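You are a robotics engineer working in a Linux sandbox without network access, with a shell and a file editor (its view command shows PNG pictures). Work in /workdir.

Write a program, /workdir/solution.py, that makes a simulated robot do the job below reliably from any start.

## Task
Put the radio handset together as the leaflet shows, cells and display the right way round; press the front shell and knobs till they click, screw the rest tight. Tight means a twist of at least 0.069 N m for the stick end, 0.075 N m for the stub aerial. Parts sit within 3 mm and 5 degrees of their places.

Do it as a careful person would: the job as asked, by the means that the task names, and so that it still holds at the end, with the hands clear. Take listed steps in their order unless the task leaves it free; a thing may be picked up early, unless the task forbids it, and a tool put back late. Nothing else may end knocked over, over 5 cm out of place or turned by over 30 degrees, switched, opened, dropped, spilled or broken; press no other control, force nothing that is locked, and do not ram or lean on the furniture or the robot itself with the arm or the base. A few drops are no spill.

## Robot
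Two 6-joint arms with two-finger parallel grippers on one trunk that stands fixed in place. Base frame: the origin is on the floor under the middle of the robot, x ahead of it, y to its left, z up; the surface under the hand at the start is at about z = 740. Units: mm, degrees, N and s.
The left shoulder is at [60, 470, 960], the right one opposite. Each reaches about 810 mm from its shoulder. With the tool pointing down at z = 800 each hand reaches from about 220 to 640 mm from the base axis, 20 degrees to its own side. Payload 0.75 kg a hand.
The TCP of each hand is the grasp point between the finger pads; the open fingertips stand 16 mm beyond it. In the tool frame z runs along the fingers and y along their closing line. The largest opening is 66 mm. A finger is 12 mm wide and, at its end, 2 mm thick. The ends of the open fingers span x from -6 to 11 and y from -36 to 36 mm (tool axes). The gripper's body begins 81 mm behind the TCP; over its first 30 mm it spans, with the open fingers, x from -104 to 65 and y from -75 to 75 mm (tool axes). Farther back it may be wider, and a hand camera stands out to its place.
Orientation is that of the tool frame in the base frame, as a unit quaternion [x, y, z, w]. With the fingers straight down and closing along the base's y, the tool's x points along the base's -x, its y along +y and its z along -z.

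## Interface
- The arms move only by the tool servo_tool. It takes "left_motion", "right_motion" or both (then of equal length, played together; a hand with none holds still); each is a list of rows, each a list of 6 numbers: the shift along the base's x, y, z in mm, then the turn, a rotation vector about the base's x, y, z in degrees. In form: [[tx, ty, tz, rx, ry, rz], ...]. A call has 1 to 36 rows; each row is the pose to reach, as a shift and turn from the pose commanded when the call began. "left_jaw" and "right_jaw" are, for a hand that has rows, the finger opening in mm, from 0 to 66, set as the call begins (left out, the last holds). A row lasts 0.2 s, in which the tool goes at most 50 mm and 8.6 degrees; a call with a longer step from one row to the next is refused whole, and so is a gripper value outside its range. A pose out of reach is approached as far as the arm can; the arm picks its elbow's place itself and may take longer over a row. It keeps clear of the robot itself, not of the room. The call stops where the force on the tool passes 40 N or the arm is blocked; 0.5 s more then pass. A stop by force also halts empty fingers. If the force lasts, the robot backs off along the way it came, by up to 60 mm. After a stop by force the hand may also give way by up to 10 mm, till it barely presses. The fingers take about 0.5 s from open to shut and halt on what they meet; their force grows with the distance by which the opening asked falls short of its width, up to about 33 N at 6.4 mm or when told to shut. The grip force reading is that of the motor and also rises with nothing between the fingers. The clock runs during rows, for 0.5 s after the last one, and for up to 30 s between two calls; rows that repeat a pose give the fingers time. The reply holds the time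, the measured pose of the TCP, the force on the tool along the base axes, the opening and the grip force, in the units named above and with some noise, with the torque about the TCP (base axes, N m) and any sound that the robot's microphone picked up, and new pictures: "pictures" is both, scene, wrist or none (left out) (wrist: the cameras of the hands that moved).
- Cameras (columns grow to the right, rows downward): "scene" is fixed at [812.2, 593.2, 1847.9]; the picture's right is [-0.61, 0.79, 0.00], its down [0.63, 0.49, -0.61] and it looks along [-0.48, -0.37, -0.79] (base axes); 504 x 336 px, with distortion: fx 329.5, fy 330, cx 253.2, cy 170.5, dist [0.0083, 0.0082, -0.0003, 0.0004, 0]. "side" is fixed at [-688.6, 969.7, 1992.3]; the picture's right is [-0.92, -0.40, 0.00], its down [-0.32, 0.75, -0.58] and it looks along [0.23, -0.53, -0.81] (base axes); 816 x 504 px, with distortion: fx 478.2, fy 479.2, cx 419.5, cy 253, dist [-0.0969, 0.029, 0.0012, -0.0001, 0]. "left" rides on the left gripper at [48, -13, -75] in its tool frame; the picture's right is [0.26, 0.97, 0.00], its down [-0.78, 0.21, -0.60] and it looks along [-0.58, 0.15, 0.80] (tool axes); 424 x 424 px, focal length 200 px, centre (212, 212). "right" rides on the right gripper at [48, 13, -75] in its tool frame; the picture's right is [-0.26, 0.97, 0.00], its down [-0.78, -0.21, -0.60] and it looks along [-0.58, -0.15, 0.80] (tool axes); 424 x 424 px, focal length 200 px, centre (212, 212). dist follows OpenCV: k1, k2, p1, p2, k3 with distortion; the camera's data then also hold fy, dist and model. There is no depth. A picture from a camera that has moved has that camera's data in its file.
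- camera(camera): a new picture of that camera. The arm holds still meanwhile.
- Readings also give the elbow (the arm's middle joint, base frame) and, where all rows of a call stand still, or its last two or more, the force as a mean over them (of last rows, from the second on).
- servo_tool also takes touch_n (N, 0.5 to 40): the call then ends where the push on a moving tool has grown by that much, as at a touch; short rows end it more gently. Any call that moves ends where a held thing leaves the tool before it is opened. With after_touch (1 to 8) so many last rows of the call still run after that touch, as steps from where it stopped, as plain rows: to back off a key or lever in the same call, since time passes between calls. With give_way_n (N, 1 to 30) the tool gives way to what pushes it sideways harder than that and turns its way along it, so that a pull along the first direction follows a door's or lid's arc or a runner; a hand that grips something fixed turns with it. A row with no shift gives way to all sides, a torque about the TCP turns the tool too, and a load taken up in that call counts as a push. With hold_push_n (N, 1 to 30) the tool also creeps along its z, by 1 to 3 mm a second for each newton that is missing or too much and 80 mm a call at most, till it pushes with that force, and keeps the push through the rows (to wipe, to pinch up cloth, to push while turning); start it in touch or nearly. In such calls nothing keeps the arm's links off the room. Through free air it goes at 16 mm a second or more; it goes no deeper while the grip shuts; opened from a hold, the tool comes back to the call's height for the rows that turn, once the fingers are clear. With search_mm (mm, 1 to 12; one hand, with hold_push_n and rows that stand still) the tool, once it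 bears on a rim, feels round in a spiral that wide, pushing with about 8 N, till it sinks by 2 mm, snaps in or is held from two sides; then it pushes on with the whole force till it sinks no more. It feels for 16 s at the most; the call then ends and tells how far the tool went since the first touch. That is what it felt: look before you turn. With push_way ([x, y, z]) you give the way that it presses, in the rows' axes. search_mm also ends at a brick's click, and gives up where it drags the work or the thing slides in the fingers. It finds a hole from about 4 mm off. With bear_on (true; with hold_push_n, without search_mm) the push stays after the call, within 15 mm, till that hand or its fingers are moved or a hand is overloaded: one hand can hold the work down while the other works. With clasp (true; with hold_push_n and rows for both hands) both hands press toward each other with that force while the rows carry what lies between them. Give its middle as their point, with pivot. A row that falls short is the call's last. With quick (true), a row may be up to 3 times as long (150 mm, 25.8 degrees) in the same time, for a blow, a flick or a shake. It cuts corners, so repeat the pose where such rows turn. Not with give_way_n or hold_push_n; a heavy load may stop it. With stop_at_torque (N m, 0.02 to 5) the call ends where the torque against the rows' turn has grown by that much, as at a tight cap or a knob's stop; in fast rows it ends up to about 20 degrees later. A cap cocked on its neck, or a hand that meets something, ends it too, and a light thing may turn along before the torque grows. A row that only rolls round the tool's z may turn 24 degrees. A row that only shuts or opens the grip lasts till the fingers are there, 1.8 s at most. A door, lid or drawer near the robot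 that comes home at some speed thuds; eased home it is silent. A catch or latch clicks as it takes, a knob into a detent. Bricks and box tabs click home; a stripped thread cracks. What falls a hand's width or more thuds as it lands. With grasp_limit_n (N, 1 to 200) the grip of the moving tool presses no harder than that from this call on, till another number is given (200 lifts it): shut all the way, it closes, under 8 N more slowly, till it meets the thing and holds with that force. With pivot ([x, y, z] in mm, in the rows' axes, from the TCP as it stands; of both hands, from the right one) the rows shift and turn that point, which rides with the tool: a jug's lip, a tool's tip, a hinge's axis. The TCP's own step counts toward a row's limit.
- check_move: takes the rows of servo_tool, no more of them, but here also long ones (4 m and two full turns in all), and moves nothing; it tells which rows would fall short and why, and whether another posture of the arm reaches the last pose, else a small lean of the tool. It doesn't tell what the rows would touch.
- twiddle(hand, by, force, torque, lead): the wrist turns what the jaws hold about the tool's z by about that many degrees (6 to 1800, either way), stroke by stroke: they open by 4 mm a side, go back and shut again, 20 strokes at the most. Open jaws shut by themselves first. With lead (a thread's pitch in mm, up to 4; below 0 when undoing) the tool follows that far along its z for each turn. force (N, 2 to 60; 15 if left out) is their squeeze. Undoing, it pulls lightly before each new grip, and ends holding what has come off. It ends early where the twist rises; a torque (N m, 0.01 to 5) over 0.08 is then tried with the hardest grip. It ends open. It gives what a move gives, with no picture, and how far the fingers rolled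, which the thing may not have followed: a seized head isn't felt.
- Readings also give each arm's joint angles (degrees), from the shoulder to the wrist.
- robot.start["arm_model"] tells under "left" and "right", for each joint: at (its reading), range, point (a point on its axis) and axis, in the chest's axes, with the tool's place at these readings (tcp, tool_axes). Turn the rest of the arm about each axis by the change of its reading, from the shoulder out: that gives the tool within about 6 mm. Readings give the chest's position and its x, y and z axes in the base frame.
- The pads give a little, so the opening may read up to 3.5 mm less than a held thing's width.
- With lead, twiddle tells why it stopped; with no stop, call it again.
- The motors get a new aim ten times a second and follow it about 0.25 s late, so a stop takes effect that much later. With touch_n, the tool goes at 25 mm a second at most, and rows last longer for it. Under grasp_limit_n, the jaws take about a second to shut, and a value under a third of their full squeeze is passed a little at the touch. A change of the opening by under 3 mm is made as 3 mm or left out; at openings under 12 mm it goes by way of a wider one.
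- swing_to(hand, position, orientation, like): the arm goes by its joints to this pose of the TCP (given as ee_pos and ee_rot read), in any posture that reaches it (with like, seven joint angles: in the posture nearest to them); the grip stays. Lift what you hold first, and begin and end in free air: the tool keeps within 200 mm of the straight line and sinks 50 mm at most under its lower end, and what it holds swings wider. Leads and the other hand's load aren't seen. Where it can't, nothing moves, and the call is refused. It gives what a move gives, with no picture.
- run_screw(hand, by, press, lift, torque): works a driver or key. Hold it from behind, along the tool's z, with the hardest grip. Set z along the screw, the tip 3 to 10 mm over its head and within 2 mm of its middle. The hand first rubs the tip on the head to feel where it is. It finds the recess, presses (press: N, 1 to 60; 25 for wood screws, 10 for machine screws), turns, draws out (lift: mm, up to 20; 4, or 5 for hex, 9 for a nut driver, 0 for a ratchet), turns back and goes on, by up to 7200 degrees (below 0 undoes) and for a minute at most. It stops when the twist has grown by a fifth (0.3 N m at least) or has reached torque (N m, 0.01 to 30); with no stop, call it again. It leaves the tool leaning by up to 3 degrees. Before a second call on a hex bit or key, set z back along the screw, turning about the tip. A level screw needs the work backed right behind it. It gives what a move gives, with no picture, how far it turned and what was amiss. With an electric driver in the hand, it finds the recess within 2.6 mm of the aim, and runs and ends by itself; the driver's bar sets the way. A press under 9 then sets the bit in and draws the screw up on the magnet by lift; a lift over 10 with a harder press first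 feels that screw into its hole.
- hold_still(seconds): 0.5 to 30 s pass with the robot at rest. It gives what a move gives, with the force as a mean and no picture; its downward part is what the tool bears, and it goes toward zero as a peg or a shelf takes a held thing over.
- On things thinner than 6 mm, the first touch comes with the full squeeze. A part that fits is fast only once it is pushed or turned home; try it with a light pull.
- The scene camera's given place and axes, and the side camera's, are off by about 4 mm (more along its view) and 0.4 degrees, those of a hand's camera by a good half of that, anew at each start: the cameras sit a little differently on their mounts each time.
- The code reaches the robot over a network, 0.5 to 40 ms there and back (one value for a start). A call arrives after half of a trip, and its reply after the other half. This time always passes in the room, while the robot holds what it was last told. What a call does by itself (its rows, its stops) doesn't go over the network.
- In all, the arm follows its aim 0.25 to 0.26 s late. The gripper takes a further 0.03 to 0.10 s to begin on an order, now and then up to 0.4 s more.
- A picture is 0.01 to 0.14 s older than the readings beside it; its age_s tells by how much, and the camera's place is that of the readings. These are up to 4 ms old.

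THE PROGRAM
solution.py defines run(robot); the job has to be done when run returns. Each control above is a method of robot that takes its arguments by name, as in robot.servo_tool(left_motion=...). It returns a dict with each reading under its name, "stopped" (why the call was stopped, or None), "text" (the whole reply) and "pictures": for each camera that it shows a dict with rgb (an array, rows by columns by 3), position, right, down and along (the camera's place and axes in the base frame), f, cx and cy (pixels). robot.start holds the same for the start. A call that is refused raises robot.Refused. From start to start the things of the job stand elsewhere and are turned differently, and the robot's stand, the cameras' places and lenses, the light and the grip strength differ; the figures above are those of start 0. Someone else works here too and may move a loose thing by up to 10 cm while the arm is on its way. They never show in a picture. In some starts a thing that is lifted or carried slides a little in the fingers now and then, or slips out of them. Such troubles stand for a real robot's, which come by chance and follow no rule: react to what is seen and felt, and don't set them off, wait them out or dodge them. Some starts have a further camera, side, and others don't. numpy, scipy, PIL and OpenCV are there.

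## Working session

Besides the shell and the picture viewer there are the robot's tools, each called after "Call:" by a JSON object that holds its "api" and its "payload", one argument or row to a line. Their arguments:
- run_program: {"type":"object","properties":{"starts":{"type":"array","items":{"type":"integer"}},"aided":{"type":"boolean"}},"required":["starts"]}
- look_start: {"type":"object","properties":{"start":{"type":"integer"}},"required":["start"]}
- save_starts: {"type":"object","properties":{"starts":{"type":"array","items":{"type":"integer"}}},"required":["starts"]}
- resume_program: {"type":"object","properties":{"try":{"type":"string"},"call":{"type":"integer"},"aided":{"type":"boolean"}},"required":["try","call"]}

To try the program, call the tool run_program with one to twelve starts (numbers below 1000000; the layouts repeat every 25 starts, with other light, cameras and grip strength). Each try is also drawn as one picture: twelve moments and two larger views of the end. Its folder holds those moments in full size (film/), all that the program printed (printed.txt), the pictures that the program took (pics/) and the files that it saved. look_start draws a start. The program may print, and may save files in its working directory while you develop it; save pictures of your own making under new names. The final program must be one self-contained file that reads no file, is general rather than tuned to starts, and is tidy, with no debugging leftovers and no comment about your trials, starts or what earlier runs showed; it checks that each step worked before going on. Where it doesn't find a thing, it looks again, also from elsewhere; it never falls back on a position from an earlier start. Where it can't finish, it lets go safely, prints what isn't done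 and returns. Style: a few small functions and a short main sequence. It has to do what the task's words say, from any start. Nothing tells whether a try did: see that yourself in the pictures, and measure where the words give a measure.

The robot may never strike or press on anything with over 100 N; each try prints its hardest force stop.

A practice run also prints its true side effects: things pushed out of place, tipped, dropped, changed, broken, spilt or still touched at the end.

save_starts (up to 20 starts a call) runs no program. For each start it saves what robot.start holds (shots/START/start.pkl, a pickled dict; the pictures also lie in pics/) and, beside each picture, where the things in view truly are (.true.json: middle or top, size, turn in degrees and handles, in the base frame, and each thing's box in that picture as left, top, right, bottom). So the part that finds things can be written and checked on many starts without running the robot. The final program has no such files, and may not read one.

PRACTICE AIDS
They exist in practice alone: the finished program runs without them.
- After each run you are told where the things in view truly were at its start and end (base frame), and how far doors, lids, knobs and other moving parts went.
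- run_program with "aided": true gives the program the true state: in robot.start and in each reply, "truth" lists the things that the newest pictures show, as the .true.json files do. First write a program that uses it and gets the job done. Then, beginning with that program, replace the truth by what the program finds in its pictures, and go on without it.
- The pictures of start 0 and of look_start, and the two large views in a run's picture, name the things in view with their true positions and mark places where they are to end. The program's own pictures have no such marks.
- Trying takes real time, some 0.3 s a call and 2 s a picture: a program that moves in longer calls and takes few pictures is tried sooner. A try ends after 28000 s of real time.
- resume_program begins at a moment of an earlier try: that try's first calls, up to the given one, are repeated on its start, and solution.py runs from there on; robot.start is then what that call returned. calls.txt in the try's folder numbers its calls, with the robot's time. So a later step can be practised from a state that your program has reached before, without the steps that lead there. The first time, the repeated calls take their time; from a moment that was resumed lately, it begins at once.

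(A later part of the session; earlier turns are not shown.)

```bash
cd /workdir && cat src/e_arm.py src/f_finding.py src/g_bench.py
```

```text
# ---------------------------------------------------------------- arms

ROWS_PER_CALL, LONGEST_SPAN = 36, 590
STIFFNESS = np.array([0.75, 4.6, 5.0, 0.17, 0.65, 0.17])  # N m per degree
STILL = np.array([0.02, 0.02, 0.025, 0.06, 0.06, 0.15])


class Mishap(Exception):
    """A step did not go as planned."""


class Arm:
    """One arm. Its joints trail their aims by a lag that depends on the way they last moved."""

    def __init__(self, robot, name):
        self.robot, self.name, self.side, self.other = robot, name, 1 if name == 'right' else -1, None
        self.errors, self.white_balance = np.zeros(18), np.ones(3, np.float32)
        self.lag_rising = np.array([-0.18, 0.25, -0.1, -0.1, -0.3, -0.25])
        self.lag_falling = np.array([0.15, 2.55, 0.7, 0.17, 0.22, 0.15])
        self.held, self.taken_at, self.clicked, self.aim_known = None, None, False, False
        self.read(robot.start)
        self.aim = self.joints

    def read(self, reply):
        """Takes over a reply's readings; the tool's position refines the rounded joint angles."""
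        joints = np.delete(reply[self.name + '_joint angles'], 2).astype(float)
        slopes = jacobian(self.side, joints)[:3]
        miss = reply[self.name + '_ee_pos'] - forward(self.side, joints)[:3, 3]
        self.joints = joints + slopes.T @ np.linalg.solve(slopes @ slopes.T + 20 * np.eye(3), miss)
        self.opening = reply[self.name + '_gripper_width']
        self.twist = reply[self.name + '_wrist_torque'][2]
        self.clicked |= any(sound in str(reply.get('heard')) for sound in ('snap', 'click'))
        self.reply = reply

    def call(self, control, aim, **arguments):
        try:
            self.read(getattr(self.robot, control)(**arguments))
        except self.robot.Refused as refusal:
            raise Mishap(refusal) from refusal
        self.aim = aim
        if self.reply['stopped']:
            self.other.read(self.reply)
            self.other.lose_aim()
            self.lose_aim()
            raise Mishap(self.reply['stopped'])

    def base(self, errors):
        return pose(shoulder(self.side) + errors[..., 12:15], errors[..., 15:]) @ pose(-shoulder(self.side))

    def true_pose(self, joints, errors=None):
        errors = self.errors if errors is None else errors
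        return self.base(errors) @ forward(self.side, joints + errors[..., :6])

    def mount(self, errors=None):
        return nudged(camera_mount(self.side), (self.errors if errors is None else errors)[..., 6:12])

    @property
    def tool(self):
        return self.true_pose(self.joints)

    def joints_for(self, tool):
        return inverse(self.side, inv(self.base(self.errors)) @ tool) - self.errors[:6]

    def strain(self, tools):
        """A cost for each tool pose that grows toward the limits of the joints, and is infinite beyond."""
        waist, lift, elbow, twist, wrist, roll = np.moveaxis(self.joints_for(tools), -1, 0)
        margins = np.stack([100 - abs(waist), (69.5 - lift) * 2, lift + 45, elbow - 20, 140 - elbow, (125 - abs(twist)) / 2,
                            wrist - 14, 123 - wrist, (168 - abs(roll)) / 2])
        return np.where(margins.min(0) < 0, np.inf, (np.maximum(0, 1 - margins / 15) ** 2).sum(0))

    def within_reach(self, tool):
        """The pose, drawn toward the shoulder if it lies too far out."""
        wrist = tool[:3, 3] - tool[:3, 2] * HAND - shoulder(self.side)
        excess = norm(wrist[:2]) - np.sqrt(LONGEST_SPAN ** 2 - wrist[2] ** 2)
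        return shifted(tool, -max(0, excess) * unit(wrist * (1, 1, 0)))

    def in_steps(self, aims):
        """The joint aims, with more of them between those that lie too far apart for one row."""
        poses = forward(self.side, aims)
        steps, widest = step_between(poses[:-1], poses[1:]), 7 if np.ptp(aims[:, :5], axis=0).any() else 20
        counts = np.maximum(norm(steps[:, :3]) / 40, norm(steps[:, 3:]) / widest).astype(int) + 1
        finer = np.vstack([aims[0]] + [np.linspace(a, b, n + 1)[1:] for a, b, n in zip(aims, aims[1:], counts)])
        return finer if counts.max() == 1 else self.in_steps(finer)

    def send(self, aims, opening=None, **options):
        """Plays joint aims as rows."""
        aims = self.in_steps(np.vstack([self.aim, aims]))[1:]
        if opening is not None:
            options[self.name + '_jaw'] = float(opening)
        for chunk in np.array_split(aims, (len(aims) - 1) // ROWS_PER_CALL + 1):
            rows = step_between(forward(self.side, self.aim), forward(self.side, chunk))
            self.call('servo_tool', chunk[-1], **{self.name + '_motion': rows.tolist()}, **options)

    def lags(self, joints):
        """The lags of rising and of falling joints; the shoulder's grow with the reach."""
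        sag = np.eye(6)[1] * (norm((forward(self.side, joints)[:3, 3] - shoulder(self.side))[:2]) / 450 - 1)
        return self.lag_rising + 0.6 * sag, self.lag_falling + 1.9 * sag

    def follow(self, path, learn=0.2, **options):
        """Leads the joints along a path, taking up their play first and at each reversal."""
        path = np.vstack([self.joints, path])
        idle = np.ptp(path, axis=0) < STILL
        path[:, idle] = self.joints[idle]
        lag, way, aims = self.joints - self.aim, np.zeros(6), []
        for start, end in zip(path, path[1:]):
            way = np.where(abs(end - start) * len(path) > STILL, np.sign(end - start), way)
            lag = np.select([way > 0, way < 0], self.lags(end), lag)
            aims += [end - lag] if aims else [start - lag, end - lag]
        self.send(aims + aims[-1:], **options)
        if self.miss(self.true_pose(path[-1])) > 25:
            self.lose_aim()
            raise Mishap('the arm does not follow')
        miss = np.clip(self.joints - path[-1], -1, 1) * learn * self.aim_known
        self.lag_rising += miss * (way > 0)
        self.lag_falling += miss * (way < 0)

    def line(self, start, end, pace):
        """The joint angles along a straight line, pace mm apart."""
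        step = step_between(start, end)
        count = int(max(norm(step[:3]), 5 * norm(step[3:])) / pace) + 1
        return self.joints_for(nudged(start, np.linspace(0 * step, step, count + 1)[1:]))

    def move(self, target, pace=15, **options):
        self.follow(self.line(self.tool, target, pace), **options)

    def bear_down(self, target, force):
        """Aims past the target by as much as each joint gives under a vertical force, so that the push is straight."""
        joints = self.joints_for(target)
        way = -jacobian(self.side, joints)[2] * np.degrees(1) / 1000
        lag = np.where(way > 0.05, self.lag_rising, (self.lag_rising + self.lag_falling) / 2)
        aim = joints - lag + way * force / STIFFNESS
        self.send(np.linspace(self.aim, aim, 4)[[1, 2, 3, 3, 3]])

    def resting_aim(self):
        """The aim at which friction keeps every joint where it is, whatever the hand lets go of."""
        return self.joints - np.mean(self.lags(self.joints), 0)

    def lose_aim(self):
        self.aim, self.aim_known = self.resting_aim(), False

    def relax(self):
        self.send([self.resting_aim()] * 2)

    @property
    def rolled(self):
        return self.aim[5] * self.side

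    def roll(self, angle, **options):
        """Turns the last joint alone; the angle grows the way that a screw goes in."""
        self.send([np.r_[self.aim[:5], angle * self.side]], **options)

    def miss(self, target):
        return norm(step_between(self.tool @ pose(Z * FINGERTIP), target @ pose(Z * FINGERTIP)) * (1, 1, 0.5, 1, 1, 1))

    def settle(self, target, tolerance):
        lags = self.lag_rising.copy(), self.lag_falling.copy()
        for _ in range(6):
            if self.miss(target) < tolerance:
                return
            self.move(target)
        if self.miss(target) > tolerance + 3:
            self.lag_rising, self.lag_falling = lags
            raise Mishap('something is in the way')

    def feel_round(self, width):
        """Feels for an opening in a spiral, pushing down, and tells whether it found one."""
        with contextlib.suppress(Mishap):
            self.send([self.aim] * 2, hold_push_n=5, search_mm=width, push_way=[0, 0, -1])
        self.lose_aim()
        return 'it sank' in str(self.reply['stopped'])

    def swing(self, target):
        """Goes through free air by the joints; this also sets the aim anew."""
        aim = self.joints_for(target) - (0, 1, 0.4, 0, 0, 0)
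        tool = forward(self.side, aim)
        self.call('swing_to', aim, hand=self.name, position=tool[:3, 3].tolist(), like=np.insert(aim, 2, 0).tolist(),
                  orientation=Rotation.from_matrix(tool[:3, :3]).as_quat().tolist())
        self.aim_known = True

    def grip(self, opening):
        self.send([self.aim] * 4, opening)

    def look(self, shade=HAND_SHADE):
        return View(self, self.robot.camera(camera=self.name)['pictures'][self.name]['rgb'], shade)


# ---------------------------------------------------------------- finding parts

FREE, SLIDING = np.array([5, 5, 5, 20, 20, 20]), np.array([5, 5, 0.3, 0.3, 0.3, 20])
QUARTER_TURNS = pose(turn=np.degrees(Rotation.create_group('O').as_rotvec()))
SEEN = 0.45


def ground(mat, points, inset=0):
    """The height of the mat or the table under each point."""
    return np.where((abs(points - mat[:3, 3])[..., :2] < MAT_SIZE / 2 - inset).all(-1), MAT_TOP, TABLE_TOP)


def middle_of(kind, frames):
    return apply(frames, kind.middle[None])[..., 0, :]


def centred(kind, turns, point):
    """The frames turned as given, with the middle of the part's body at the point."""
    return shifted(turns, point - middle_of(kind, turns))


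def lowest(kind, frames):
    return apply(frames, kind.shape.corners)[..., 2].min(-1)


def set_down(kind, frames, mat):
    return raised(frames, ground(mat, middle_of(kind, frames)) - lowest(kind, frames))


def alike_poses(kind, frame):
    return frame @ about(Z, np.arange(kind.repeats) * 360 / kind.repeats)


def nearest_alike(kind, frame, other):
    """Of the frames that leave the part looking the same, the one most like the other."""
    poses = frame @ about(Z, np.arange(0, 360, 1 if kind.repeats == ROUND else 360 / kind.repeats))
    return poses[norm(step_between(poses, other)[:, 3:]).argmin()]


def levelled(kind, frame):
    """The nearest pose in which the part can rest on a level surface."""
    up = frame[2, :3]
    downs = alike_poses(kind, kind.rests[:, None])[..., 2, :3].reshape(-1, 3)
    if kind.repeats == ROUND:
        downs = np.c_[np.outer(norm(kind.rests[:, 2, :2]), unit(up[:2])), kind.rests[:, 2, 2]]
    face = frame[:3, :3] @ downs[np.argmax(downs @ up)]
    angle = np.degrees(np.arccos(np.clip(face[2], -1, 1)))
    return centred(kind, about(unit(np.cross(face, Z)), angle) @ frame, middle_of(kind, frame))


def resting_turns(kind):
    """Orientations that cover the ways in which a part may lie about."""
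    step = 15 if kind.size[0] > 100 else 30
    return np.concatenate([about(Z, np.arange(0, 360 / (kind.repeats if abs(rest[2, 2]) > 0.9 else 1), step)) @ rest
                           for rest in kind.rests])


def lookalikes(kind, frame):
    """The other poses in which the part's body would fill much the same space."""
    turns = QUARTER_TURNS[(abs(abs(QUARTER_TURNS[:, :3, :3]) @ kind.size - kind.size) < 2.5).all(1)]
    if kind.repeats > 2:
        turns = np.array([UPRIGHT, UPSIDE_DOWN] + ON_SIDE * bool(np.ptp(kind.size) < 5))
    turned = centred(kind, frame @ turns[np.trace(turns, axis1=1, axis2=2) < 3], middle_of(kind, frame))
    return np.concatenate([turned, frame @ pose(np.outer(SIGNS, Z) * kind.size[2] / 5)])


def nearest_views(kind, views, point, count):
    """The closest views that show all round the point."""
    probes = point + np.vstack([np.eye(3), -np.eye(3)]) * np.minimum(max(kind.size) / 2, (40, 40, 10))
    shares = np.array([view.shows(probes).mean() for view in views])
    order = np.argsort([view.pixels(point)[1] / (share ** 2 + 1e-6) for view, share in zip(views, shares)])
    return [views[i] for i in order[:count] if shares[i] >= 0.5]


def ground_gap(kind, frames, mat):
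    corners = apply(frames, kind.shape.corners)
    return (corners[..., 2] - ground(mat, corners, 3)).min(-1)


def plausibility(kind, frames, mat, others):
    """Less than 1 for each frame in which the part would float, or lie in the ground or in other things."""
    gap, points = ground_gap(kind, frames, mat), apply(frames, kind.shape.patches[0][::3])
    inside = np.zeros(points.shape[:-1], bool)
    for shape, frame in others:
        inside |= shape.distance(apply(inv(frame), points)) < -1
        inside |= shape.distance(apply(inv(frame), middle_of(kind, frames)))[:, None] < -2
    return np.interp(gap, (-10, -2.5, 6, 12), (0.3, 1, 1, 0.7)) * (1 - 2 * inside.mean(-1))


def refined(kind, views, frames, mat, others, reaches):
    """The frames fitted both freely and as resting on the ground, with their qualities."""
    free = fit(views, kind.shape, frames, FREE, reaches, others)[0]
    level = set_down(kind, np.array([levelled(kind, frame) for frame in free]), mat)
    frames = np.stack([free, fit(views, kind.shape, level, SLIDING, (4, 3, 2, 2), others)[0]])
    qualities = np.array([quality(views, kind.shape, some, others) * plausibility(kind, some, mat, others)
                          for some in frames])
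    chosen = np.argmax(qualities + [[0], [0.03 + 0.05 / len(views)]], 0), np.arange(len(free))
    return frames[chosen], qualities[chosen]


def best_pose(kind, views, frames, mat, others, reach):
    """The pose that the views show best, near one of the frames or a lookalike of it, with its quality."""
    if len(frames) > 5:
        frames = fit(views, kind.body, frames, FREE, reach * np.array([1, 0.8, 0.6, 0.45]))[0]
        qualities = quality(views, kind.shape, frames, reach=3)
        if qualities.max() < 0.2:
            return frames[0], 0
        frames = frames[np.argsort(-qualities)[:5]]
    frames, qualities = refined(kind, views, frames, mat, others, (reach * 0.7, 4, 3, 2, 2))
    frame, good = frames[qualities.argmax()], qualities.max()
    if good > 0.3:
        frames, qualities = refined(kind, views, lookalikes(kind, frame), mat, others, (reach, 4, 3, 2))
        if qualities.max() > good + 0.12 / len(views):
            return frames[qualities.argmax()], qualities.max()
    return frame, good


def snapped(view, shape, frame, point, steps, others):
    """The frame slid over the table and turned about the point to where its edges lie best, in ever finer steps."""
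    moves = lattice(range(-7, 8), range(-7, 8), 0, 0, 0, np.arange(-3, 4) * min(5, 90 / shape.radius))
    for step in steps:
        frames = nudged_about(point, frame, step * moves)
        frame = frames[sharpness(view, shape, frame, frames, others).argmax()]
    return frame


class Votes:
    """How much each spot over a patch of the bench looks like each colour, over all views."""

    def __init__(self, views, low, high, heights=(7, 21, 35, 50)):
        axes = np.arange(low[0], high[0], 4), np.arange(low[1], high[1], 4), TABLE_TOP + np.array(heights)
        self.spots = np.stack(np.meshgrid(*axes, indexing='ij'), -1)
        self.views, self.samples, self.counts = views, [], np.zeros(self.spots.shape[:-1])
        for view in views:
            seen = norm(self.spots - view.camera[:3, 3]) < 420
            seen[seen] = view.shows(self.spots[seen], margin=2)
            self.samples.append((seen, view.sample(view.pixels(self.spots[seen])[0])))
            self.counts += seen
        self.bare = self.share([GREEN_MAT, WOOD])
        covered = np.uint8(self.bare[..., :2].max(-1) < 0.25)
        _, regions, boxes, _ = cv2.connectedComponentsWithStats(covered)
        large = covered * (boxes[regions, 2:4].max(-1) > 28)
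        self.cluttered = self.spots[grown(large, 2) > 0][:, 0, :2]

    def share(self, colours):
        total = np.zeros(self.counts.shape)
        for seen, tone in self.samples:
            total[seen] += np.max([likeness(colour, tone) for colour in colours], 0)
        return total / (self.counts + 0.5)

    def peaks(self, kind, mat, taken, count):
        """The likeliest spots for a kind of part, away from the (shape, pose) already taken."""
        body = self.share([kind.colour]).max(-1, keepdims=True)
        share = self.share(set(kind.shape.colours) - {ANY}) * np.sqrt(body) * (1 - self.bare) ** 2
        width = np.sort(kind.size)[1] / 4
        share = cv2.GaussianBlur(share, (0, 0), width / 4) - 0.7 * cv2.GaussianBlur(share, (0, 0), width * 0.8)
        free = np.ones(share.shape, bool)
        for shape, frame in taken:
            near = norm(self.spots - frame[:3, 3]) < shape.radius + 10
            free[near] &= shape.distance(apply(inv(frame), self.spots[near])) > 5
        share *= free * (self.spots[..., 2] > ground(mat, self.spots)) * np.where(free.all(-1), 1, 0.3)[..., None]
        for _ in range(count):
            spot = self.spots.reshape(-1, 3)[share.argmax()]
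            yield spot
            share[norm((self.spots - spot)[..., :2]) < max(kind.size) * 0.7] = -1


def nearby(taken, point, distance):
    return [(shape, frame) for shape, frame in taken if norm(frame[:3, 3] - point) < shape.radius + distance]


def credibility(bench, votes, kind, frame):
    """Less than 1 where a part is unlikely to be: off the table, in clutter, or where a close look has failed."""
    point = middle_of(kind, frame)
    ahead = point[0] - bench.mat[0, 3]
    doubts = sum(norm(point - other) < 15 for other in bench.doubted) + 3 * (ahead < TABLE_EDGE)
    if kind.shape.radius < 100 and not bench.over_handset(point):
        doubts += ahead > -TABLE_EDGE or (norm(votes.cluttered - point[:2]) < 3).any()
    return 0.75 ** doubts


def find(bench, kind, count, votes, taken):
    """The poses of at most so many parts of a kind, the clearest first, with their qualities."""
    found, mat = [], bench.mat
    for spot in votes.peaks(kind, mat, taken, count + 10):
        views = nearest_views(kind, votes.views, spot, 6)
        if len(views) >= 2:
            frames = centred(kind, resting_turns(kind), spot)
            frames = set_down(kind, frames, mat) if len(kind.rests) == 1 else frames
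            frame, good = best_pose(kind, views, frames, mat, nearby(taken, spot, 60), 6 + max(kind.size) / 6)
            good *= credibility(bench, votes, kind, frame) * (good > SEEN - 0.1)
            twins = [item for item in found if norm(middle_of(kind, item[0]) - middle_of(kind, frame)) < 12]
            if good > max([0] + [other for _, other in twins]):
                found = [item for item in found if not any(item is twin for twin in twins)] + [(frame, good)]
        if sum(good > SEEN + 0.2 for _, good in found) >= count:
            break
    return sorted(found, key=lambda item: -item[1])[:count]


# ---------------------------------------------------------------- the bench

GRID_CORNER, GRID_SIZE = np.array([100, -760]), np.array([840, 1680])
MARGINS, MARGIN_COSTS = (0, 1.5, 3, 6, 12), np.array([np.inf, 10, 3, 1, 0.3])
FINGER_POINTS = np.vstack([FINGER.points[::2], FINGER.patches[0][::4], FINGER.corners])
BODY_POINTS = GRIPPER_BODY.patches[0][GRIPPER_BODY.patches[1][:, 2] > -0.5]
TRUNK = box(ANY, (372, 2000), (0, 838))
SET, PRESS, SCREW = range(3)


class Part:
    """A part and its seat in the back shell's frame.

    From where it first meets the handset it slips in by entry, and is then pressed or screwed down by travel.
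    """

    def __init__(self, kind, seat, entry, fixing=SET, travel=0, torque=None):
        self.kind, self.seat, self.entry = kind, seat, entry
        self.fixing, self.travel, self.torque = fixing, travel, torque
        self.frame, self.leg, self.steps, self.mishaps = None, None, 0, 0
        self.seated, self.fast, self.in_doubt = False, False, False

    def uprightness(self, frames):
        """1 where the part is the same way up as in its seat, -1 where it is upside down."""
        return (frames[..., 2, :3] @ alike_poses(self.kind, self.seat)[:, 2, :3].T).max(-1)


def leaflet():
    """The parts in the order of assembly."""
    return ([Part(RADIO, pose((22, 0, FLOOR)), 7)]
            + [Part(CELL, pose((-45, y + 32.5, FLOOR + 9), 90 * X), 14) for y in (47, -47)]
            + [Part(DISPLAY, pose((-14, 0, FLOOR)), 9)]
            + [Part(kind, pose((54, y, FLOOR)), 10) for kind, y in zip(TOGGLES, (74, 50, -50, -74))]
            + [Part(POT, pose((54, y, FLOOR)), 10) for y in (22, -22)]
            + [Part(kind, pose((8, y, FLOOR)), 8) for kind, y in zip(GIMBALS, (52, -52))]
            + [Part(FRONT, pose((0, 0, 12)), 20, PRESS, 1)]
            + [Part(KNOB, pose((54, y, 36.5)), 6, PRESS, 1) for y in (22, -22)]
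            + [Part(STICK_END, pose((8, y, 46.5)), 4.5, SCREW, 2.5, 0.069) for y in (52, -52)]
            + [Part(AERIAL, pose((86, 0, 27.3)), 5, SCREW, 2.7, 0.075)])


class Bench:
    """All that is known of the arms, the mat and the parts."""

    def __init__(self, robot):
        self.arms = self.right, self.left = Arm(robot, 'right'), Arm(robot, 'left')
        self.right.other, self.left.other = self.left, self.right
        self.shell, self.parts = Part(BACK, UPRIGHT, 0), leaflet()
        self.mat, self.backdrop, self.surveys, self.doubted = None, None, 0, []

    def things(self, without=None):
        return [(part.kind.shape, part.frame) for part in [self.shell] + self.parts
                if part is not without and part.frame is not None]

    def outer_shell(self):
        return next((part for part in self.parts if part.kind is FRONT and part.seated), self.shell)

    def seat_of(self, part):
        """Where the part sits once it is put in, turned the way that its last leg brings it."""
        seat = raised(self.shell.frame @ part.seat, part.travel * (not part.fast))
        return nearest_alike(part.kind, seat, part.leg.target)

    def over_handset(self, point):
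        return (abs(apply(inv(self.shell.frame), point[None])[0, :2] - (12, 0)) < (82, 90)).all()

    def shift_handset(self, frame):
        for part in self.parts:
            if part.seated:
                part.frame = frame @ inv(self.shell.frame) @ part.frame
        self.shell.frame = frame


def cells(points):
    return tuple(np.clip((points[..., k] + 0.5 - GRID_CORNER[k]).astype(np.int32), 0, GRID_SIZE[k] - 1) for k in (0, 1))


def stamp(heights, solids, frame):
    for _, corners in solids:
        world = apply(frame, corners)
        outline = cv2.convexHull(np.stack(cells(world)[::-1], -1))
        x, y, width, height = cv2.boundingRect(outline)
        patch = heights[y:y + height, x:x + width]
        np.maximum(patch, cv2.fillConvexPoly(np.zeros_like(patch), outline - (x, y), world[:, 2].max()), out=patch)


def backdrop(bench, views):
    """The heights of the table, the mat and the clutter round it, which is wherever no view sees bare table."""
    layers = np.array([0, 15, 35, 60, 90, 130])
    corner = bench.mat[:2, 3] + (TABLE_EDGE + 10, -600)
    votes = Votes(views, corner, corner + (520, 1340), layers)
    clear = (votes.bare > 0.25) | (votes.counts == 0) & (layers >= 35)
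    clutter = np.zeros(GRID_SIZE, np.float32)
    clutter[cells(votes.spots[:, :, 0])] = TABLE_TOP + np.where(clear, layers, 200).min(-1)
    heights, known = np.full(GRID_SIZE, TABLE_TOP, np.float32), np.zeros(GRID_SIZE, np.float32)
    stamp(heights, [box(ANY, MAT_SIZE, (-1, 0))] + NEST + PINS, bench.mat)
    stamp(heights, [TRUNK], UPRIGHT)
    for shape, frame in bench.things():
        stamp(known, shape.solids, frame)
    explained = (grown(known, 16) > 0) | (grown(heights, 8) > TABLE_TOP)
    return np.maximum(heights, cv2.dilate(clutter * ~explained, np.ones((5, 5))))


def finger_points(openings):
    """Points on both fingers in the tool's frame, for each opening."""
    points = FINGER_POINTS + np.multiply.outer(openings, Y / 2)[..., None, :]
    return np.concatenate([points, points * (1, -1, 1)], -2)


class Relief:
    """The heights of everything but one part, on a grid of 1 mm; shrink lets the fingers brush past things."""

    def __init__(self, bench, without=None, shrink=0):
        heights = bench.backdrop.copy()
        for shape, frame in bench.things(without):
            stamp(heights, shape.solids, frame)
        self.heights = -grown(-heights, shrink)
        self.grown = [grown(self.heights, margin) for margin in MARGINS]
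        level = grown(self.heights, 1) == -grown(-self.heights, 1)
        level &= np.isin(self.heights, (TABLE_TOP, MAT_TOP))
        level[:cells(bench.mat[:3, 3] + X * TABLE_EDGE)[0]] = False
        self.room = cv2.distanceTransform(level.astype(np.uint8), cv2.DIST_L2, 5)

    def gap(self, points, margin=-1):
        """How far the lowest of the points lies above what is under or near it."""
        return (points[..., 2] - self.grown[margin][cells(points)]).min(-1)

    def crowding(self, tools, openings):
        """A cost for each tool pose that grows as things come near the gripper, and is infinite where it hits."""
        fingers, body = apply(tools, finger_points(openings)), self.gap(apply(tools, BODY_POINTS), 3)
        under = cells(fingers)
        gaps = np.stack([(fingers[..., 2] - heights[under]).min(-1) for heights in self.grown], -1)
        cost = np.where(gaps < 1, MARGIN_COSTS, 0).max(-1) + np.maximum(0, 2.5 - gaps[..., 0]) / 2
        return np.where(body < 2, np.inf, cost + 3 * np.maximum(0, 1 - body / 20) ** 2)
```

```bash
cd /workdir && cat src/h_planning.py src/i_watching.py
```

```text
# ---------------------------------------------------------------- planning

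Grips = collections.namedtuple('Grips', 'poses widths openings fine sort costs')
Leg = collections.namedtuple('Leg', 'cost arm grip width opening target final')
STEEPEST, TURN_COST, STOPOVER_COST = 66, 10, 20


def tilt(tools):
    return np.degrees(np.arccos(np.clip(-tools[..., 2, 2], -1, 1)))


def tool_at(points, azimuth, lean=0, roll=0):
    """A tool that points down, leaning so that it reaches out along the azimuth."""
    return pose(points) @ about(Z, azimuth) @ about(Y, 180 - lean) @ about(Z, roll)


def azimuth(vectors):
    return np.degrees(np.arctan2(vectors[..., 1], vectors[..., 0]))


def some(grips, which):
    return Grips(*(values[which] for values in grips))


def all_grips(part):
    """Tool poses in the part's frame. Grips of one sort differ only in ways that do not matter once it is lifted."""
    rows = np.array([(*point, *turn, width, index, k * (len(hold) < ROUND), lean, depth, gap)
                     for index, hold in enumerate(part.kind.holds) for k, (point, turn, width) in enumerate(hold)
                     for lean, depth, gap in itertools.product(range(-180, 180, 5), (4, 2), (5, 3))])
    widths, index, side, lean, depth, gap = rows[:, 6:].T
    across = np.where((part.fixing == SCREW) & (lean == 0), 0.5, PAD_MIDDLE)
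    poses = pose(rows[:, :3], rows[:, 3:6]) @ about(Y, 180 - lean) @ pose(np.c_[-across, 0 * lean, depth - FINGERTIP])
    upward = (levelled(part.kind, part.frame) @ poses)[:, 2, :2]
    sort = np.unique(np.c_[index, side, (30 * upward).round()], axis=0, return_inverse=True)[1].ravel()
    costs = np.where(abs(upward[:, 1]) < 0.45, (4 - depth) / 4 + (5 - gap) / 2 + index / 4, np.inf)
    return Grips(poses, widths, widths + 2 * gap, index == 0, sort, costs)


def awkwardness(arm, tools):
    """The cost of a tool pose and of the way up from it."""
    strain = np.maximum(arm.strain(tools), arm.strain(raised(tools, 25)))
    return np.where(tilt(tools) < STEEPEST, strain + (tilt(tools) / 25) ** 2, np.inf)


def usable_grips(arm, part, relief):
    """The cheapest grip of each sort with which the arm can take the part where it lies; mishaps shuffle them."""
    def self_contact(grips):
        points = apply(grips.poses, finger_points(grips.openings))
        return np.interp([part.kind.shape.distance(each).min() for each in points], (0.5, 2), (3, 0), np.inf)

    grips = all_grips(part)
    grips.costs[:] += np.random.default_rng(part.mishaps).random(grips.sort.max() + 1)[grips.sort] * part.mishaps
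    for cost in (lambda grips: awkwardness(arm, part.frame @ grips.poses),
                 lambda grips: relief.crowding(part.frame @ grips.poses, grips.openings), self_contact):
        grips.costs[:] += cost(grips)
        grips = some(grips, np.argsort(grips.costs)[:(grips.costs < np.inf).sum()])
    return some(grips, np.unique(grips.sort, return_index=True)[1])


def cheapest_leg(arm, grips, targets, costs, relief, final, prospect=None):
    """targets and costs have a row for each grip. What is dear to compute is computed only where it can matter."""
    tools = targets @ grips.poses[:, None]
    costs = costs + grips.costs[:, None] + awkwardness(arm, tools)
    best = Leg(np.inf, *[None] * 6)
    for chunk in np.array_split(np.argsort(costs, axis=None)[:4000], 20):
        g, t = np.unravel_index(chunk, costs.shape)
        if len(chunk) == 0 or costs[g[0], t[0]] >= best.cost:
            break
        totals = costs[g, t] + relief.crowding(tools[g, t], grips.openings[g]) + (prospect(g, t) if prospect else 0)
        g, t = g[totals.argmin()], t[totals.argmin()]
        if totals.min() < best.cost:
            best = Leg(totals.min(), arm, grips.poses[g], grips.widths[g], grips.openings[g], targets[g, t], final)
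    return best


def seating(bench, part, arm, grips, relief):
    seats = alike_poses(part.kind, bench.shell.frame @ part.seat)
    tilts = tilt(alike_poses(part.kind, part.seat) @ grips.poses[:, None])
    camera_outside = dot((seats @ grips.poses[:, None])[..., :3, 0], seats[0, :3, 3] - bench.shell.frame[:3, 3]) / 60
    costs = np.where(grips.fine[:, None] & (tilts < (16 if part.fixing == SET else 1)), tilts / 5, np.inf)
    costs += np.maximum(0, camera_outside + 0.5)
    return cheapest_leg(arm, grips, np.broadcast_to(seats, costs.shape + (4, 4)), costs, relief, True)


def stopover(bench, part, arm, grips, relief, turn, short):
    """A leg to a free spot, on which the part may be turned by a quarter about the fingers' closing line.

    It is let go short of level by so many halves of the angle at which it would topple, and falls the rest.
    """
    kind, level = part.kind, levelled(part.kind, part.frame)
    lean = short * min(20, np.degrees(np.arctan2(min(kind.size[:2]), np.ptp(kind.shape.corners[:, 2]))) / 2)
    lines = (level @ grips.poses)[:, :3, 1]
    square = about(Z, 90 - azimuth(lines)) @ level
    useful = part.uprightness(about(Y, turn) @ square) >= part.uprightness(level) + abs(turn) / 180 - 0.1
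    useful &= tilt(about(Y, turn - lean) @ square @ grips.poses) < STEEPEST
    grips, square = some(grips, useful), square[useful]
    x, y, _ = bench.mat[:3, 3]
    spots = np.array(list(itertools.product(np.arange(x - 170, x + 70, 20), np.arange(y - 200, y + 440, 20), [0])))
    rest = about(Y, turn) @ about(Z, 90 - azimuth(lines[:1])) @ level
    radius = norm((apply(rest, kind.shape.corners) - middle_of(kind, rest)[:, None])[..., :2]).max(initial=0)
    spots = spots[(relief.room[cells(spots)] > radius + 4) & (norm((spots - shoulder(arm.side))[:, :2]) < 720)]
    spots, yaws = np.repeat(spots, 12, 0), np.tile(np.arange(0, 360, 30), len(spots))
    places = pose(spots + np.outer(ground(bench.mat, spots), Z), np.outer(yaws, Z))
    released, rests = (centred(kind, about(Y, angle) @ square, 0) for angle in (turn - lean, turn))
    released, rests = (raised(frames, -lowest(kind, frames)) for frames in (released, rests))
    standing = (part.uprightness(rests) > 0.9)[:, None]
    costs = (TURN_COST if turn else STOPOVER_COST + 6 * abs(short)) + np.maximum(0, 2 - (relief.room[cells(spots)] - radius) / 15)
    costs = costs + np.maximum(0, norm((spots - shoulder(bench.left.side))[:, :2]) - 540) / np.where(standing, 12, 50)
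    costs += (spots[:, 0] < x - 150) + 3 * (norm((spots - middle_of(kind, part.frame))[:, :2]) < 30) * (turn == 0)

    def prospect(g, t):
        return turning_cost(bench, kind, places[t] @ rests[g], relief) * (abs(rests[g, 2, 2]) < 0.5) * ~standing[g, 0]

    return cheapest_leg(arm, grips, places @ released[:, None], costs, relief, False, prospect)


def turning_cost(bench, kind, frames, relief):
    """How hard it will be to stand a part up that lies in each of the frames."""
    tools = np.array([tool_at(middle_of(kind, frames) + 2 * Z, azimuth(-frames[:, :3, 2]), lean, roll)
                      for lean, roll in ((36, 0), (42, 180))]) @ pose((-PAD_MIDDLE, 0, 2 - FINGERTIP))
    costs = np.minimum(*(arm.strain(tools) for arm in bench.arms))
    costs += np.maximum(0, 15 - relief.gap(apply(tools, BODY_POINTS[::3]))) / 3
    return np.minimum(10, costs.min(0))


def work_site(bench, arm, grips, relief):
    """A leg that takes the back shell to free table where the arm can work on it pointing straight down."""
    x, y, _ = bench.mat[:3, 3]
    places = np.array(list(itertools.product(np.arange(x - 120, x + 100, 10), np.arange(y + 400, y + 640, 10),
                                             [TABLE_TOP], [0], [0], range(0, 360, 15))))
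    sites = pose(places[:, :3], places[:, 3:])
    footprint = np.array(list(itertools.product(np.linspace(-70, 70, 15), np.linspace(-90, 90, 19), [0])) + [(95, 0, 0)])
    room = relief.room[cells(apply(sites, footprint))].min(-1)
    seats = apply(sites, np.array([part.seat[:3, 3] for part in bench.parts]))
    radii = norm((seats - shoulder(arm.side))[..., :2])
    costs = np.where(room > 6, 60 / (room + 1), np.inf) + (np.maximum(0, abs(radii - 370).max(-1) - 90) / 40) ** 2
    costs += np.maximum(0, x - 130 - seats[..., 0].min(-1)) / 20
    best = np.argsort(costs)[:600]
    return cheapest_leg(arm, grips, np.broadcast_to(sites[best], (len(grips.poses), 600, 4, 4)), costs[best], relief, True)


def possible_legs(bench, part, relief, tight):
    """The cheapest legs of several kinds; tight is the relief among which the part is taken."""
    grips = usable_grips(bench.left, part, tight)
    if part is bench.shell:
        return [work_site(bench, bench.left, grips, relief)]
    legs = [seating(bench, part, bench.left, grips, relief)]
    if legs[0].cost > STOPOVER_COST:
        for arm, grips in ((bench.left, grips), (bench.right, usable_grips(bench.right, part, tight))):
            for turn, short, least in ((90, 1, TURN_COST), (-90, -1, TURN_COST), (0, 0, STOPOVER_COST),
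                                       (0, 1, STOPOVER_COST + 8), (0, -1, STOPOVER_COST + 8)):
                if len(grips.poses) and min(leg.cost for leg in legs) > least:
                    legs.append(stopover(bench, part, arm, grips, relief, turn, short))
    return legs


def plan(bench, part):
    """The cheapest next leg of the part's way to its seat."""
    if part.kind.repeats == ROUND and abs(part.frame[2, 2]) < 0.9:
        part.frame = part.frame @ about(Z, azimuth(part.frame[2]))
    relief = Relief(bench, part)
    for shrink in (0, 3, 6):
        leg = min(possible_legs(bench, part, relief, Relief(bench, part, shrink)), key=lambda leg: leg.cost)
        if leg.cost < np.inf:
            return leg
    bench.doubted.append(middle_of(part.kind, part.frame))
    raise Mishap('no way to take it')


# ---------------------------------------------------------------- moving about and looking

# Where the right arm looks from (the left mirrors it): position, azimuth off its own line, lean and roll.
SURVEY = [(400, -400, 930, 0, 0, 0), (380, -400, 920, -60, 20, -150), (580, -130, 940, 0, 30, -150),
          (470, -90, 920, 0, 10, 20), (350, -340, 960, 90, 10, 100), (510, -70, 940, 60, 30, 160),
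          (500, -80, 940, -60, 30, 150), (550, -260, 940, -90, 30, 160), (480, -370, 940, -60, 30, 140),
          (600, -360, 920, -60, 30, 150)]
SURVEY_OF_SITE = [(450, -620, 980, 0, 10, 120), (330, -560, 1000, 0, 0, 0)]
CLEAREST_FIRST = [FRONT, *GIMBALS, CELL, DISPLAY, RADIO, AERIAL, *TOGGLES, KNOB, POT, STICK_END]
HANDSET_BULK = Shape([box(GREY, (150, 190), (0, 18))] + SHELL_SOLIDS[-3:], 10)
PARTS_AREA = np.array([(-196, -450), (210, 450)])
NO_LOAD, PINCH = np.empty((0, 3)), np.array([PAD_MIDDLE, 0, FINGERTIP - 4])
IN_HAND = np.array([0.5, 0.5, 0.6, 1, 1, 0.5])


def parked(arm):
    return tool_at((300, -470 * arm.side, 1000), 0)


def travel(bench, arm, target, relief, load=NO_LOAD, **options):
    """Goes to the target just over everything on the way; load is points in the tool's frame."""
    if abs(arm.other.tool[1, 3]) < 380:
        travel(bench, arm.other, parked(arm.other), relief)
    points = np.vstack([finger_points(max(arm.opening, options.get('opening', 0))), BODY_POINTS, load])
    for level in min(arm.tool[2, 3], target[2, 3]) + np.arange(0, 260, 10):
        ends = [end if end[2, 3] >= level else arm.within_reach(raised(end, level - end[2, 3]))
                for end in (arm.tool, target)]
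        across = np.linspace(*arm.joints_for(np.array(ends)), 40)
        if relief.gap(apply(arm.true_pose(across), points)).min() > 12:
            break
    steps = step_between(*forward(arm.side, np.array([across[:-1], across[1:]])))
    count = int(max(norm(steps[:, :3]).sum() / (24 if len(load) else 36), norm(steps[:, 3:]).sum() / 6)) + 2
    arm.follow(np.vstack([arm.line(arm.tool, ends[0], 20), np.linspace(across[0], across[-1], count)[1:],
                          arm.line(ends[1], target, 20)]), learn=0, **options)


def park(bench, arm):
    if bench.backdrop is not None:
        travel(bench, arm, parked(arm), Relief(bench))
    arm.swing(parked(arm))


def survey(bench):
    """Pictures of the whole bench from both hands, each time from somewhat different places."""
    views, aside = [], 25 * np.sin(2 * bench.surveys)
    bench.surveys += 1
    for arm in bench.arms:
        park(bench, arm)
    for arm in bench.arms:
        for x, y, z, off, lean, roll in SURVEY + SURVEY_OF_SITE * (arm is bench.left):
            point = np.array([x - abs(aside), (y + aside) * arm.side, z])
            with contextlib.suppress(Mishap):
                arm.swing(tool_at(point, azimuth(point - shoulder(arm.side)) + off * arm.side, lean, roll * arm.side))
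            views.append(arm.look(shade=0))
        arm.swing(parked(arm))
    return views


def get_bearings(bench, views):
    """Finds the mat, and calibrates the arms and their cameras against it."""
    for arm in bench.arms:
        balance_white(arm, views)
    for view in views:
        view.develop()
    bench.mat = find_mat(views)
    for reaches in ((70, 50, 35, 24, 16, 10), (10, 6, 4, 3, 2, 2, 2)):
        for arm in bench.arms:
            calibrate(arm, [view for view in views if view.arm is arm], bench.mat, reaches)
        drift = np.mean([arm.errors[12:15] for arm in bench.arms], 0) * (1, 1, 0)
        bench.mat = shifted(bench.mat, -drift)
        for arm in bench.arms:
            arm.errors[12:15] -= drift
        for view in views:
            view.locate()
    bench.shell.frame = bench.mat


def take_stock(bench, views):
    """Finds all loose parts, and the clutter round them."""
    loose = [part for part in bench.parts if not part.seated]
    votes = Votes(views, *bench.mat[:2, 3] + PARTS_AREA + [(0, 0), (0, 170 * bench.shell.seated)])
    taken = [(HANDSET_BULK, bench.shell.frame)] + [(part.kind.shape, part.frame) for part in bench.parts if part.seated]
    for kind in CLEAREST_FIRST:
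        parts = [part for part in loose if part.kind is kind]
        frames = [frame for frame, _ in find(bench, kind, len(parts), votes, taken)] if parts else []
        taken += [(kind.shape, frame) for frame in frames]
        for part, frame in itertools.zip_longest(parts, frames):
            part.frame = frame
    bench.backdrop = backdrop(bench, views)


def viewpoints(arm, point, distance, relief, slant):
    """Tool poses from which the arm's camera has the point well in sight, at most so far from the vertical."""
    way = azimuth(point - shoulder(arm.side))
    tools = np.array([tool_at((0, 0, 0), way + off, lean, roll)
                      for off, lean in [(0, 0)] + list(itertools.product(range(-90, 91, 45), (15, 30, 45)))
                      for roll in range(-180, 180, 30)])
    sight = apply(tools @ arm.mount(), distance * unit(np.array([[0, -0.35, 1]])))[:, 0]
    steep = unit(sight - (tools @ arm.mount())[:, :3, 3])[:, 2] < -np.cos(np.radians(slant))
    tools = shifted(tools, point - sight)
    tools = tools[steep & (awkwardness(arm, tools) < 4)]
    return tools[relief.gap(apply(tools, np.vstack([finger_points(WIDE_OPEN), BODY_POINTS]))) > 15]


def look_around(bench, point, distance, count, shade=HAND_SHADE):
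    """Views of a point from different sides."""
    relief, views = Relief(bench), []
    for slant in (45, 70):
        arm, tools = max(((arm, viewpoints(arm, point, distance, relief, slant)) for arm in bench.arms),
                         key=lambda choice: len(choice[1]))
        if len(tools) >= 3 * count:
            break
    else:
        raise Mishap('no way to look at it')
    eyes = (tools @ arm.mount())[:, :3, 3]
    for _ in range(min(count, len(tools))):
        apart = np.min([norm(eyes - view.camera[:3, 3]) for view in views] + [np.full(len(eyes), distance)], 0)
        best = np.argmax(apart - abs(arm.joints_for(tools) - arm.joints).max(-1) / 4)
        travel(bench, arm, tools[best], relief, opening=WIDE_OPEN)
        views.append(arm.look(shade))
    return views


def same_place(kind, before, after, distance, angle):
    return (norm(middle_of(kind, after) - middle_of(kind, before)) < distance
            and norm(step_between(before, nearest_alike(kind, after, before))[3:]) < angle)


def track(bench, part, view):
    """A loose part's pose from a close view of where it should be; the ground under it tells how far off it is."""
    kind, middle = part.kind, middle_of(part.kind, part.frame)
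    others = nearby(bench.things(part), middle, kind.shape.radius + 40)
    frames = np.array([snapped(view, kind.shape, frame, middle, (1, 0.35), others)
                       for frame in (part.frame, set_down(kind, levelled(kind, part.frame), bench.mat))])
    if part is not bench.shell and bench.over_handset(middle):
        frame, good = frames[0], quality([view], kind.shape, frames[:1], others)[0]
    else:
        frame, good = best_pose(kind, [view], frames, bench.mat, others, 5)
        sight, gap = middle_of(kind, frame) - view.camera[:3, 3], ground_gap(kind, frame, bench.mat)
        frame = shifted(frame, -gap * sight / sight[2] * (abs(gap) < 9 and unit(sight)[2] < -0.6))
    if good < SEEN:
        bench.doubted.append(middle)
        raise Mishap('it is not where it was')
    return nearest_alike(kind, frame, part.frame)


def track_handset(bench, view, others):
    """Updates the handset's pose from a close view."""
    seen = bench.outer_shell()
    others = others + [(part.kind.shape, part.frame) for part in bench.parts if part.seated and part is not seen]
    shape = seen.kind.shape
    for steps in ((1, 0.4), (2.2, 1, 0.4)):
        frame = snapped(view, shape, seen.frame, view.tool[:3, 3], steps, others)
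        (frame,), ((shown, edges),), _ = fit([view], shape, frame[None], SLIDING, (3, 2, 2), others)
        if shown > 0.53 * (edges + 20):
            return bench.shift_handset(frame @ inv(seen.frame) @ bench.shell.frame)
    raise Mishap('the handset is not where it was')


def track_in_hand(part, view, held):
    """The part's pose in the tool's frame, from a view of it between the fingers, down which it may have slid."""
    moves = lattice(np.arange(-5, 5.1, 0.5), (-0.6, 0, 0.6), np.arange(-3, 10.1, 0.5), 0, range(-4, 5, 2), 0)
    x, y, z, _, turn, _ = moves.T
    surprise = (x / 2) ** 2 + (y / 0.6) ** 2 + (turn / 2) ** 2 + np.minimum((z / 1.2) ** 2, 4 + ((z - 4) / 3) ** 2)
    frames = view.tool @ nudged_about(PINCH, held, moves)
    frame = frames[np.argmax(sharpness(view, part.kind.shape, view.tool @ held, frames) - 0.007 * surprise)]
    return inv(view.tool) @ fit([view], part.kind.shape, frame[None], IN_HAND, (3, 2, 2))[0][0]


def shows_seated(bench, part, view):
    """1 if the view shows the part in its seat, -1 if it shows it beside or above it, and else 0."""
    kind, seat, others = part.kind, bench.seat_of(part), bench.things(part)
    frame = snapped(view, kind.shape, seat, middle_of(kind, seat), (1, 0.35), others)
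    if quality([view], kind.shape, frame[None], others)[0] < 0.35:
        return 0
    return 1 if same_place(kind, seat, frame, 2.2, 5) else -1


def seat_votes(bench, parts, views):
    """For each part, how many more of the views show it in its seat than out of it."""
    votes = np.zeros(len(parts))
    for view in views:
        with contextlib.suppress(Mishap):
            track_handset(bench, view, [])
            votes += [shows_seated(bench, part, view) for part in parts]
    return votes


def look_over(bench, parts):
    """Looks whether the parts are all still in their seats."""
    for part, votes in zip(parts, seat_votes(bench, parts, look_around(bench, bench.shell.frame[:3, 3], 200, 3))):
        part.in_doubt = votes < 1


def search(bench, kind, frame, views, taken):
    """The pose of a thing that the views show at the frame or round it, or None."""
    point = middle_of(kind, frame)
    votes = Votes(views, point - 150, point + 150)
    frame, good = best_pose(kind, views, frame[None], bench.mat, nearby(taken, point, 100), 10)
    found = [(frame, good * credibility(bench, votes, kind, frame))]
    if found[0][1] < SEEN + 0.2:
        found += find(bench, kind, 1, votes, taken)
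    frame, good = max(found, key=lambda item: item[1])
    return frame if good > SEEN else None


def seek(bench, part):
    """Looks for a part round the place where it was last, and then all over the bench."""
    if part.frame is not None:
        point = middle_of(part.kind, part.frame)
        views = look_around(bench, np.r_[point[:2], MAT_TOP], 230, 5, shade=0.3)
        if part.leg and bench.over_handset(point) and seat_votes(bench, [part], views)[0] >= 2:
            part.frame, part.seated = bench.seat_of(part), True
            return
        part.frame = search(bench, part.kind, part.frame, views, bench.things(part))
    if part.frame is None:
        take_stock(bench, survey(bench))
    if part.frame is None:
        raise Mishap('it is not in sight')


def seek_handset(bench):
    """Looks whether the handset is in its place, and else all round it."""
    with contextlib.suppress(Mishap):
        return track_handset(bench, look_around(bench, bench.shell.frame[:3, 3], 200, 1)[0], [])
    outer = bench.outer_shell()
    parts = [outer] + ([part for part in bench.parts if part.seated] if outer is bench.shell else [bench.shell])
    solids = [(colour, apply(part.seat, corners)) for part in parts for colour, corners in part.kind.shape.solids]
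    views = look_around(bench, bench.shell.frame[:3, 3], 300, 5, shade=0.3)
    frame = search(bench, Kind('handset', solids, 1, [UPRIGHT], [], 5), bench.shell.frame, views, [])
    if frame is None:
        raise Mishap('the handset is not in sight')
    bench.shift_handset(frame)


def check_hole(bench, part):
    """Looks aslant at one end of a stick end, and turns its pose over if the hole proves to be at the top."""
    relief, middle, axis = Relief(bench), middle_of(part.kind, part.frame), part.frame[:3, 2]

    def cost(choice):
        arm, tool = choice
        return abs(abs(dot(unit((tool @ arm.mount())[:3, 3] - middle), axis)) - 0.77) + awkwardness(arm, tool) / 15

    choices = [(arm, tool) for arm in bench.arms for tool in viewpoints(arm, middle, 140, relief, 70)]
    if not choices:
        return
    arm, tool = min(choices, key=cost)
    travel(bench, arm, tool, relief, opening=WIDE_OPEN)
    view = arm.look()
    frame = track(bench, part, view)
    eye = view.camera[:3, 3] - middle
    face = frame @ pose(Z * part.kind.size[2] * (dot(eye, frame[:3, 2]) > 0))
    inner, outer = (view.sample(view.pixels(apply(face, rod(ANY, width, [0])[1]))[0])[:, 0] for width in (3, 10))
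    if (np.median(outer) - inner.min() > 0.3) == (dot(eye, axis) > 0):
        part.frame = centred(part.kind, part.frame @ UPSIDE_DOWN, middle)
```

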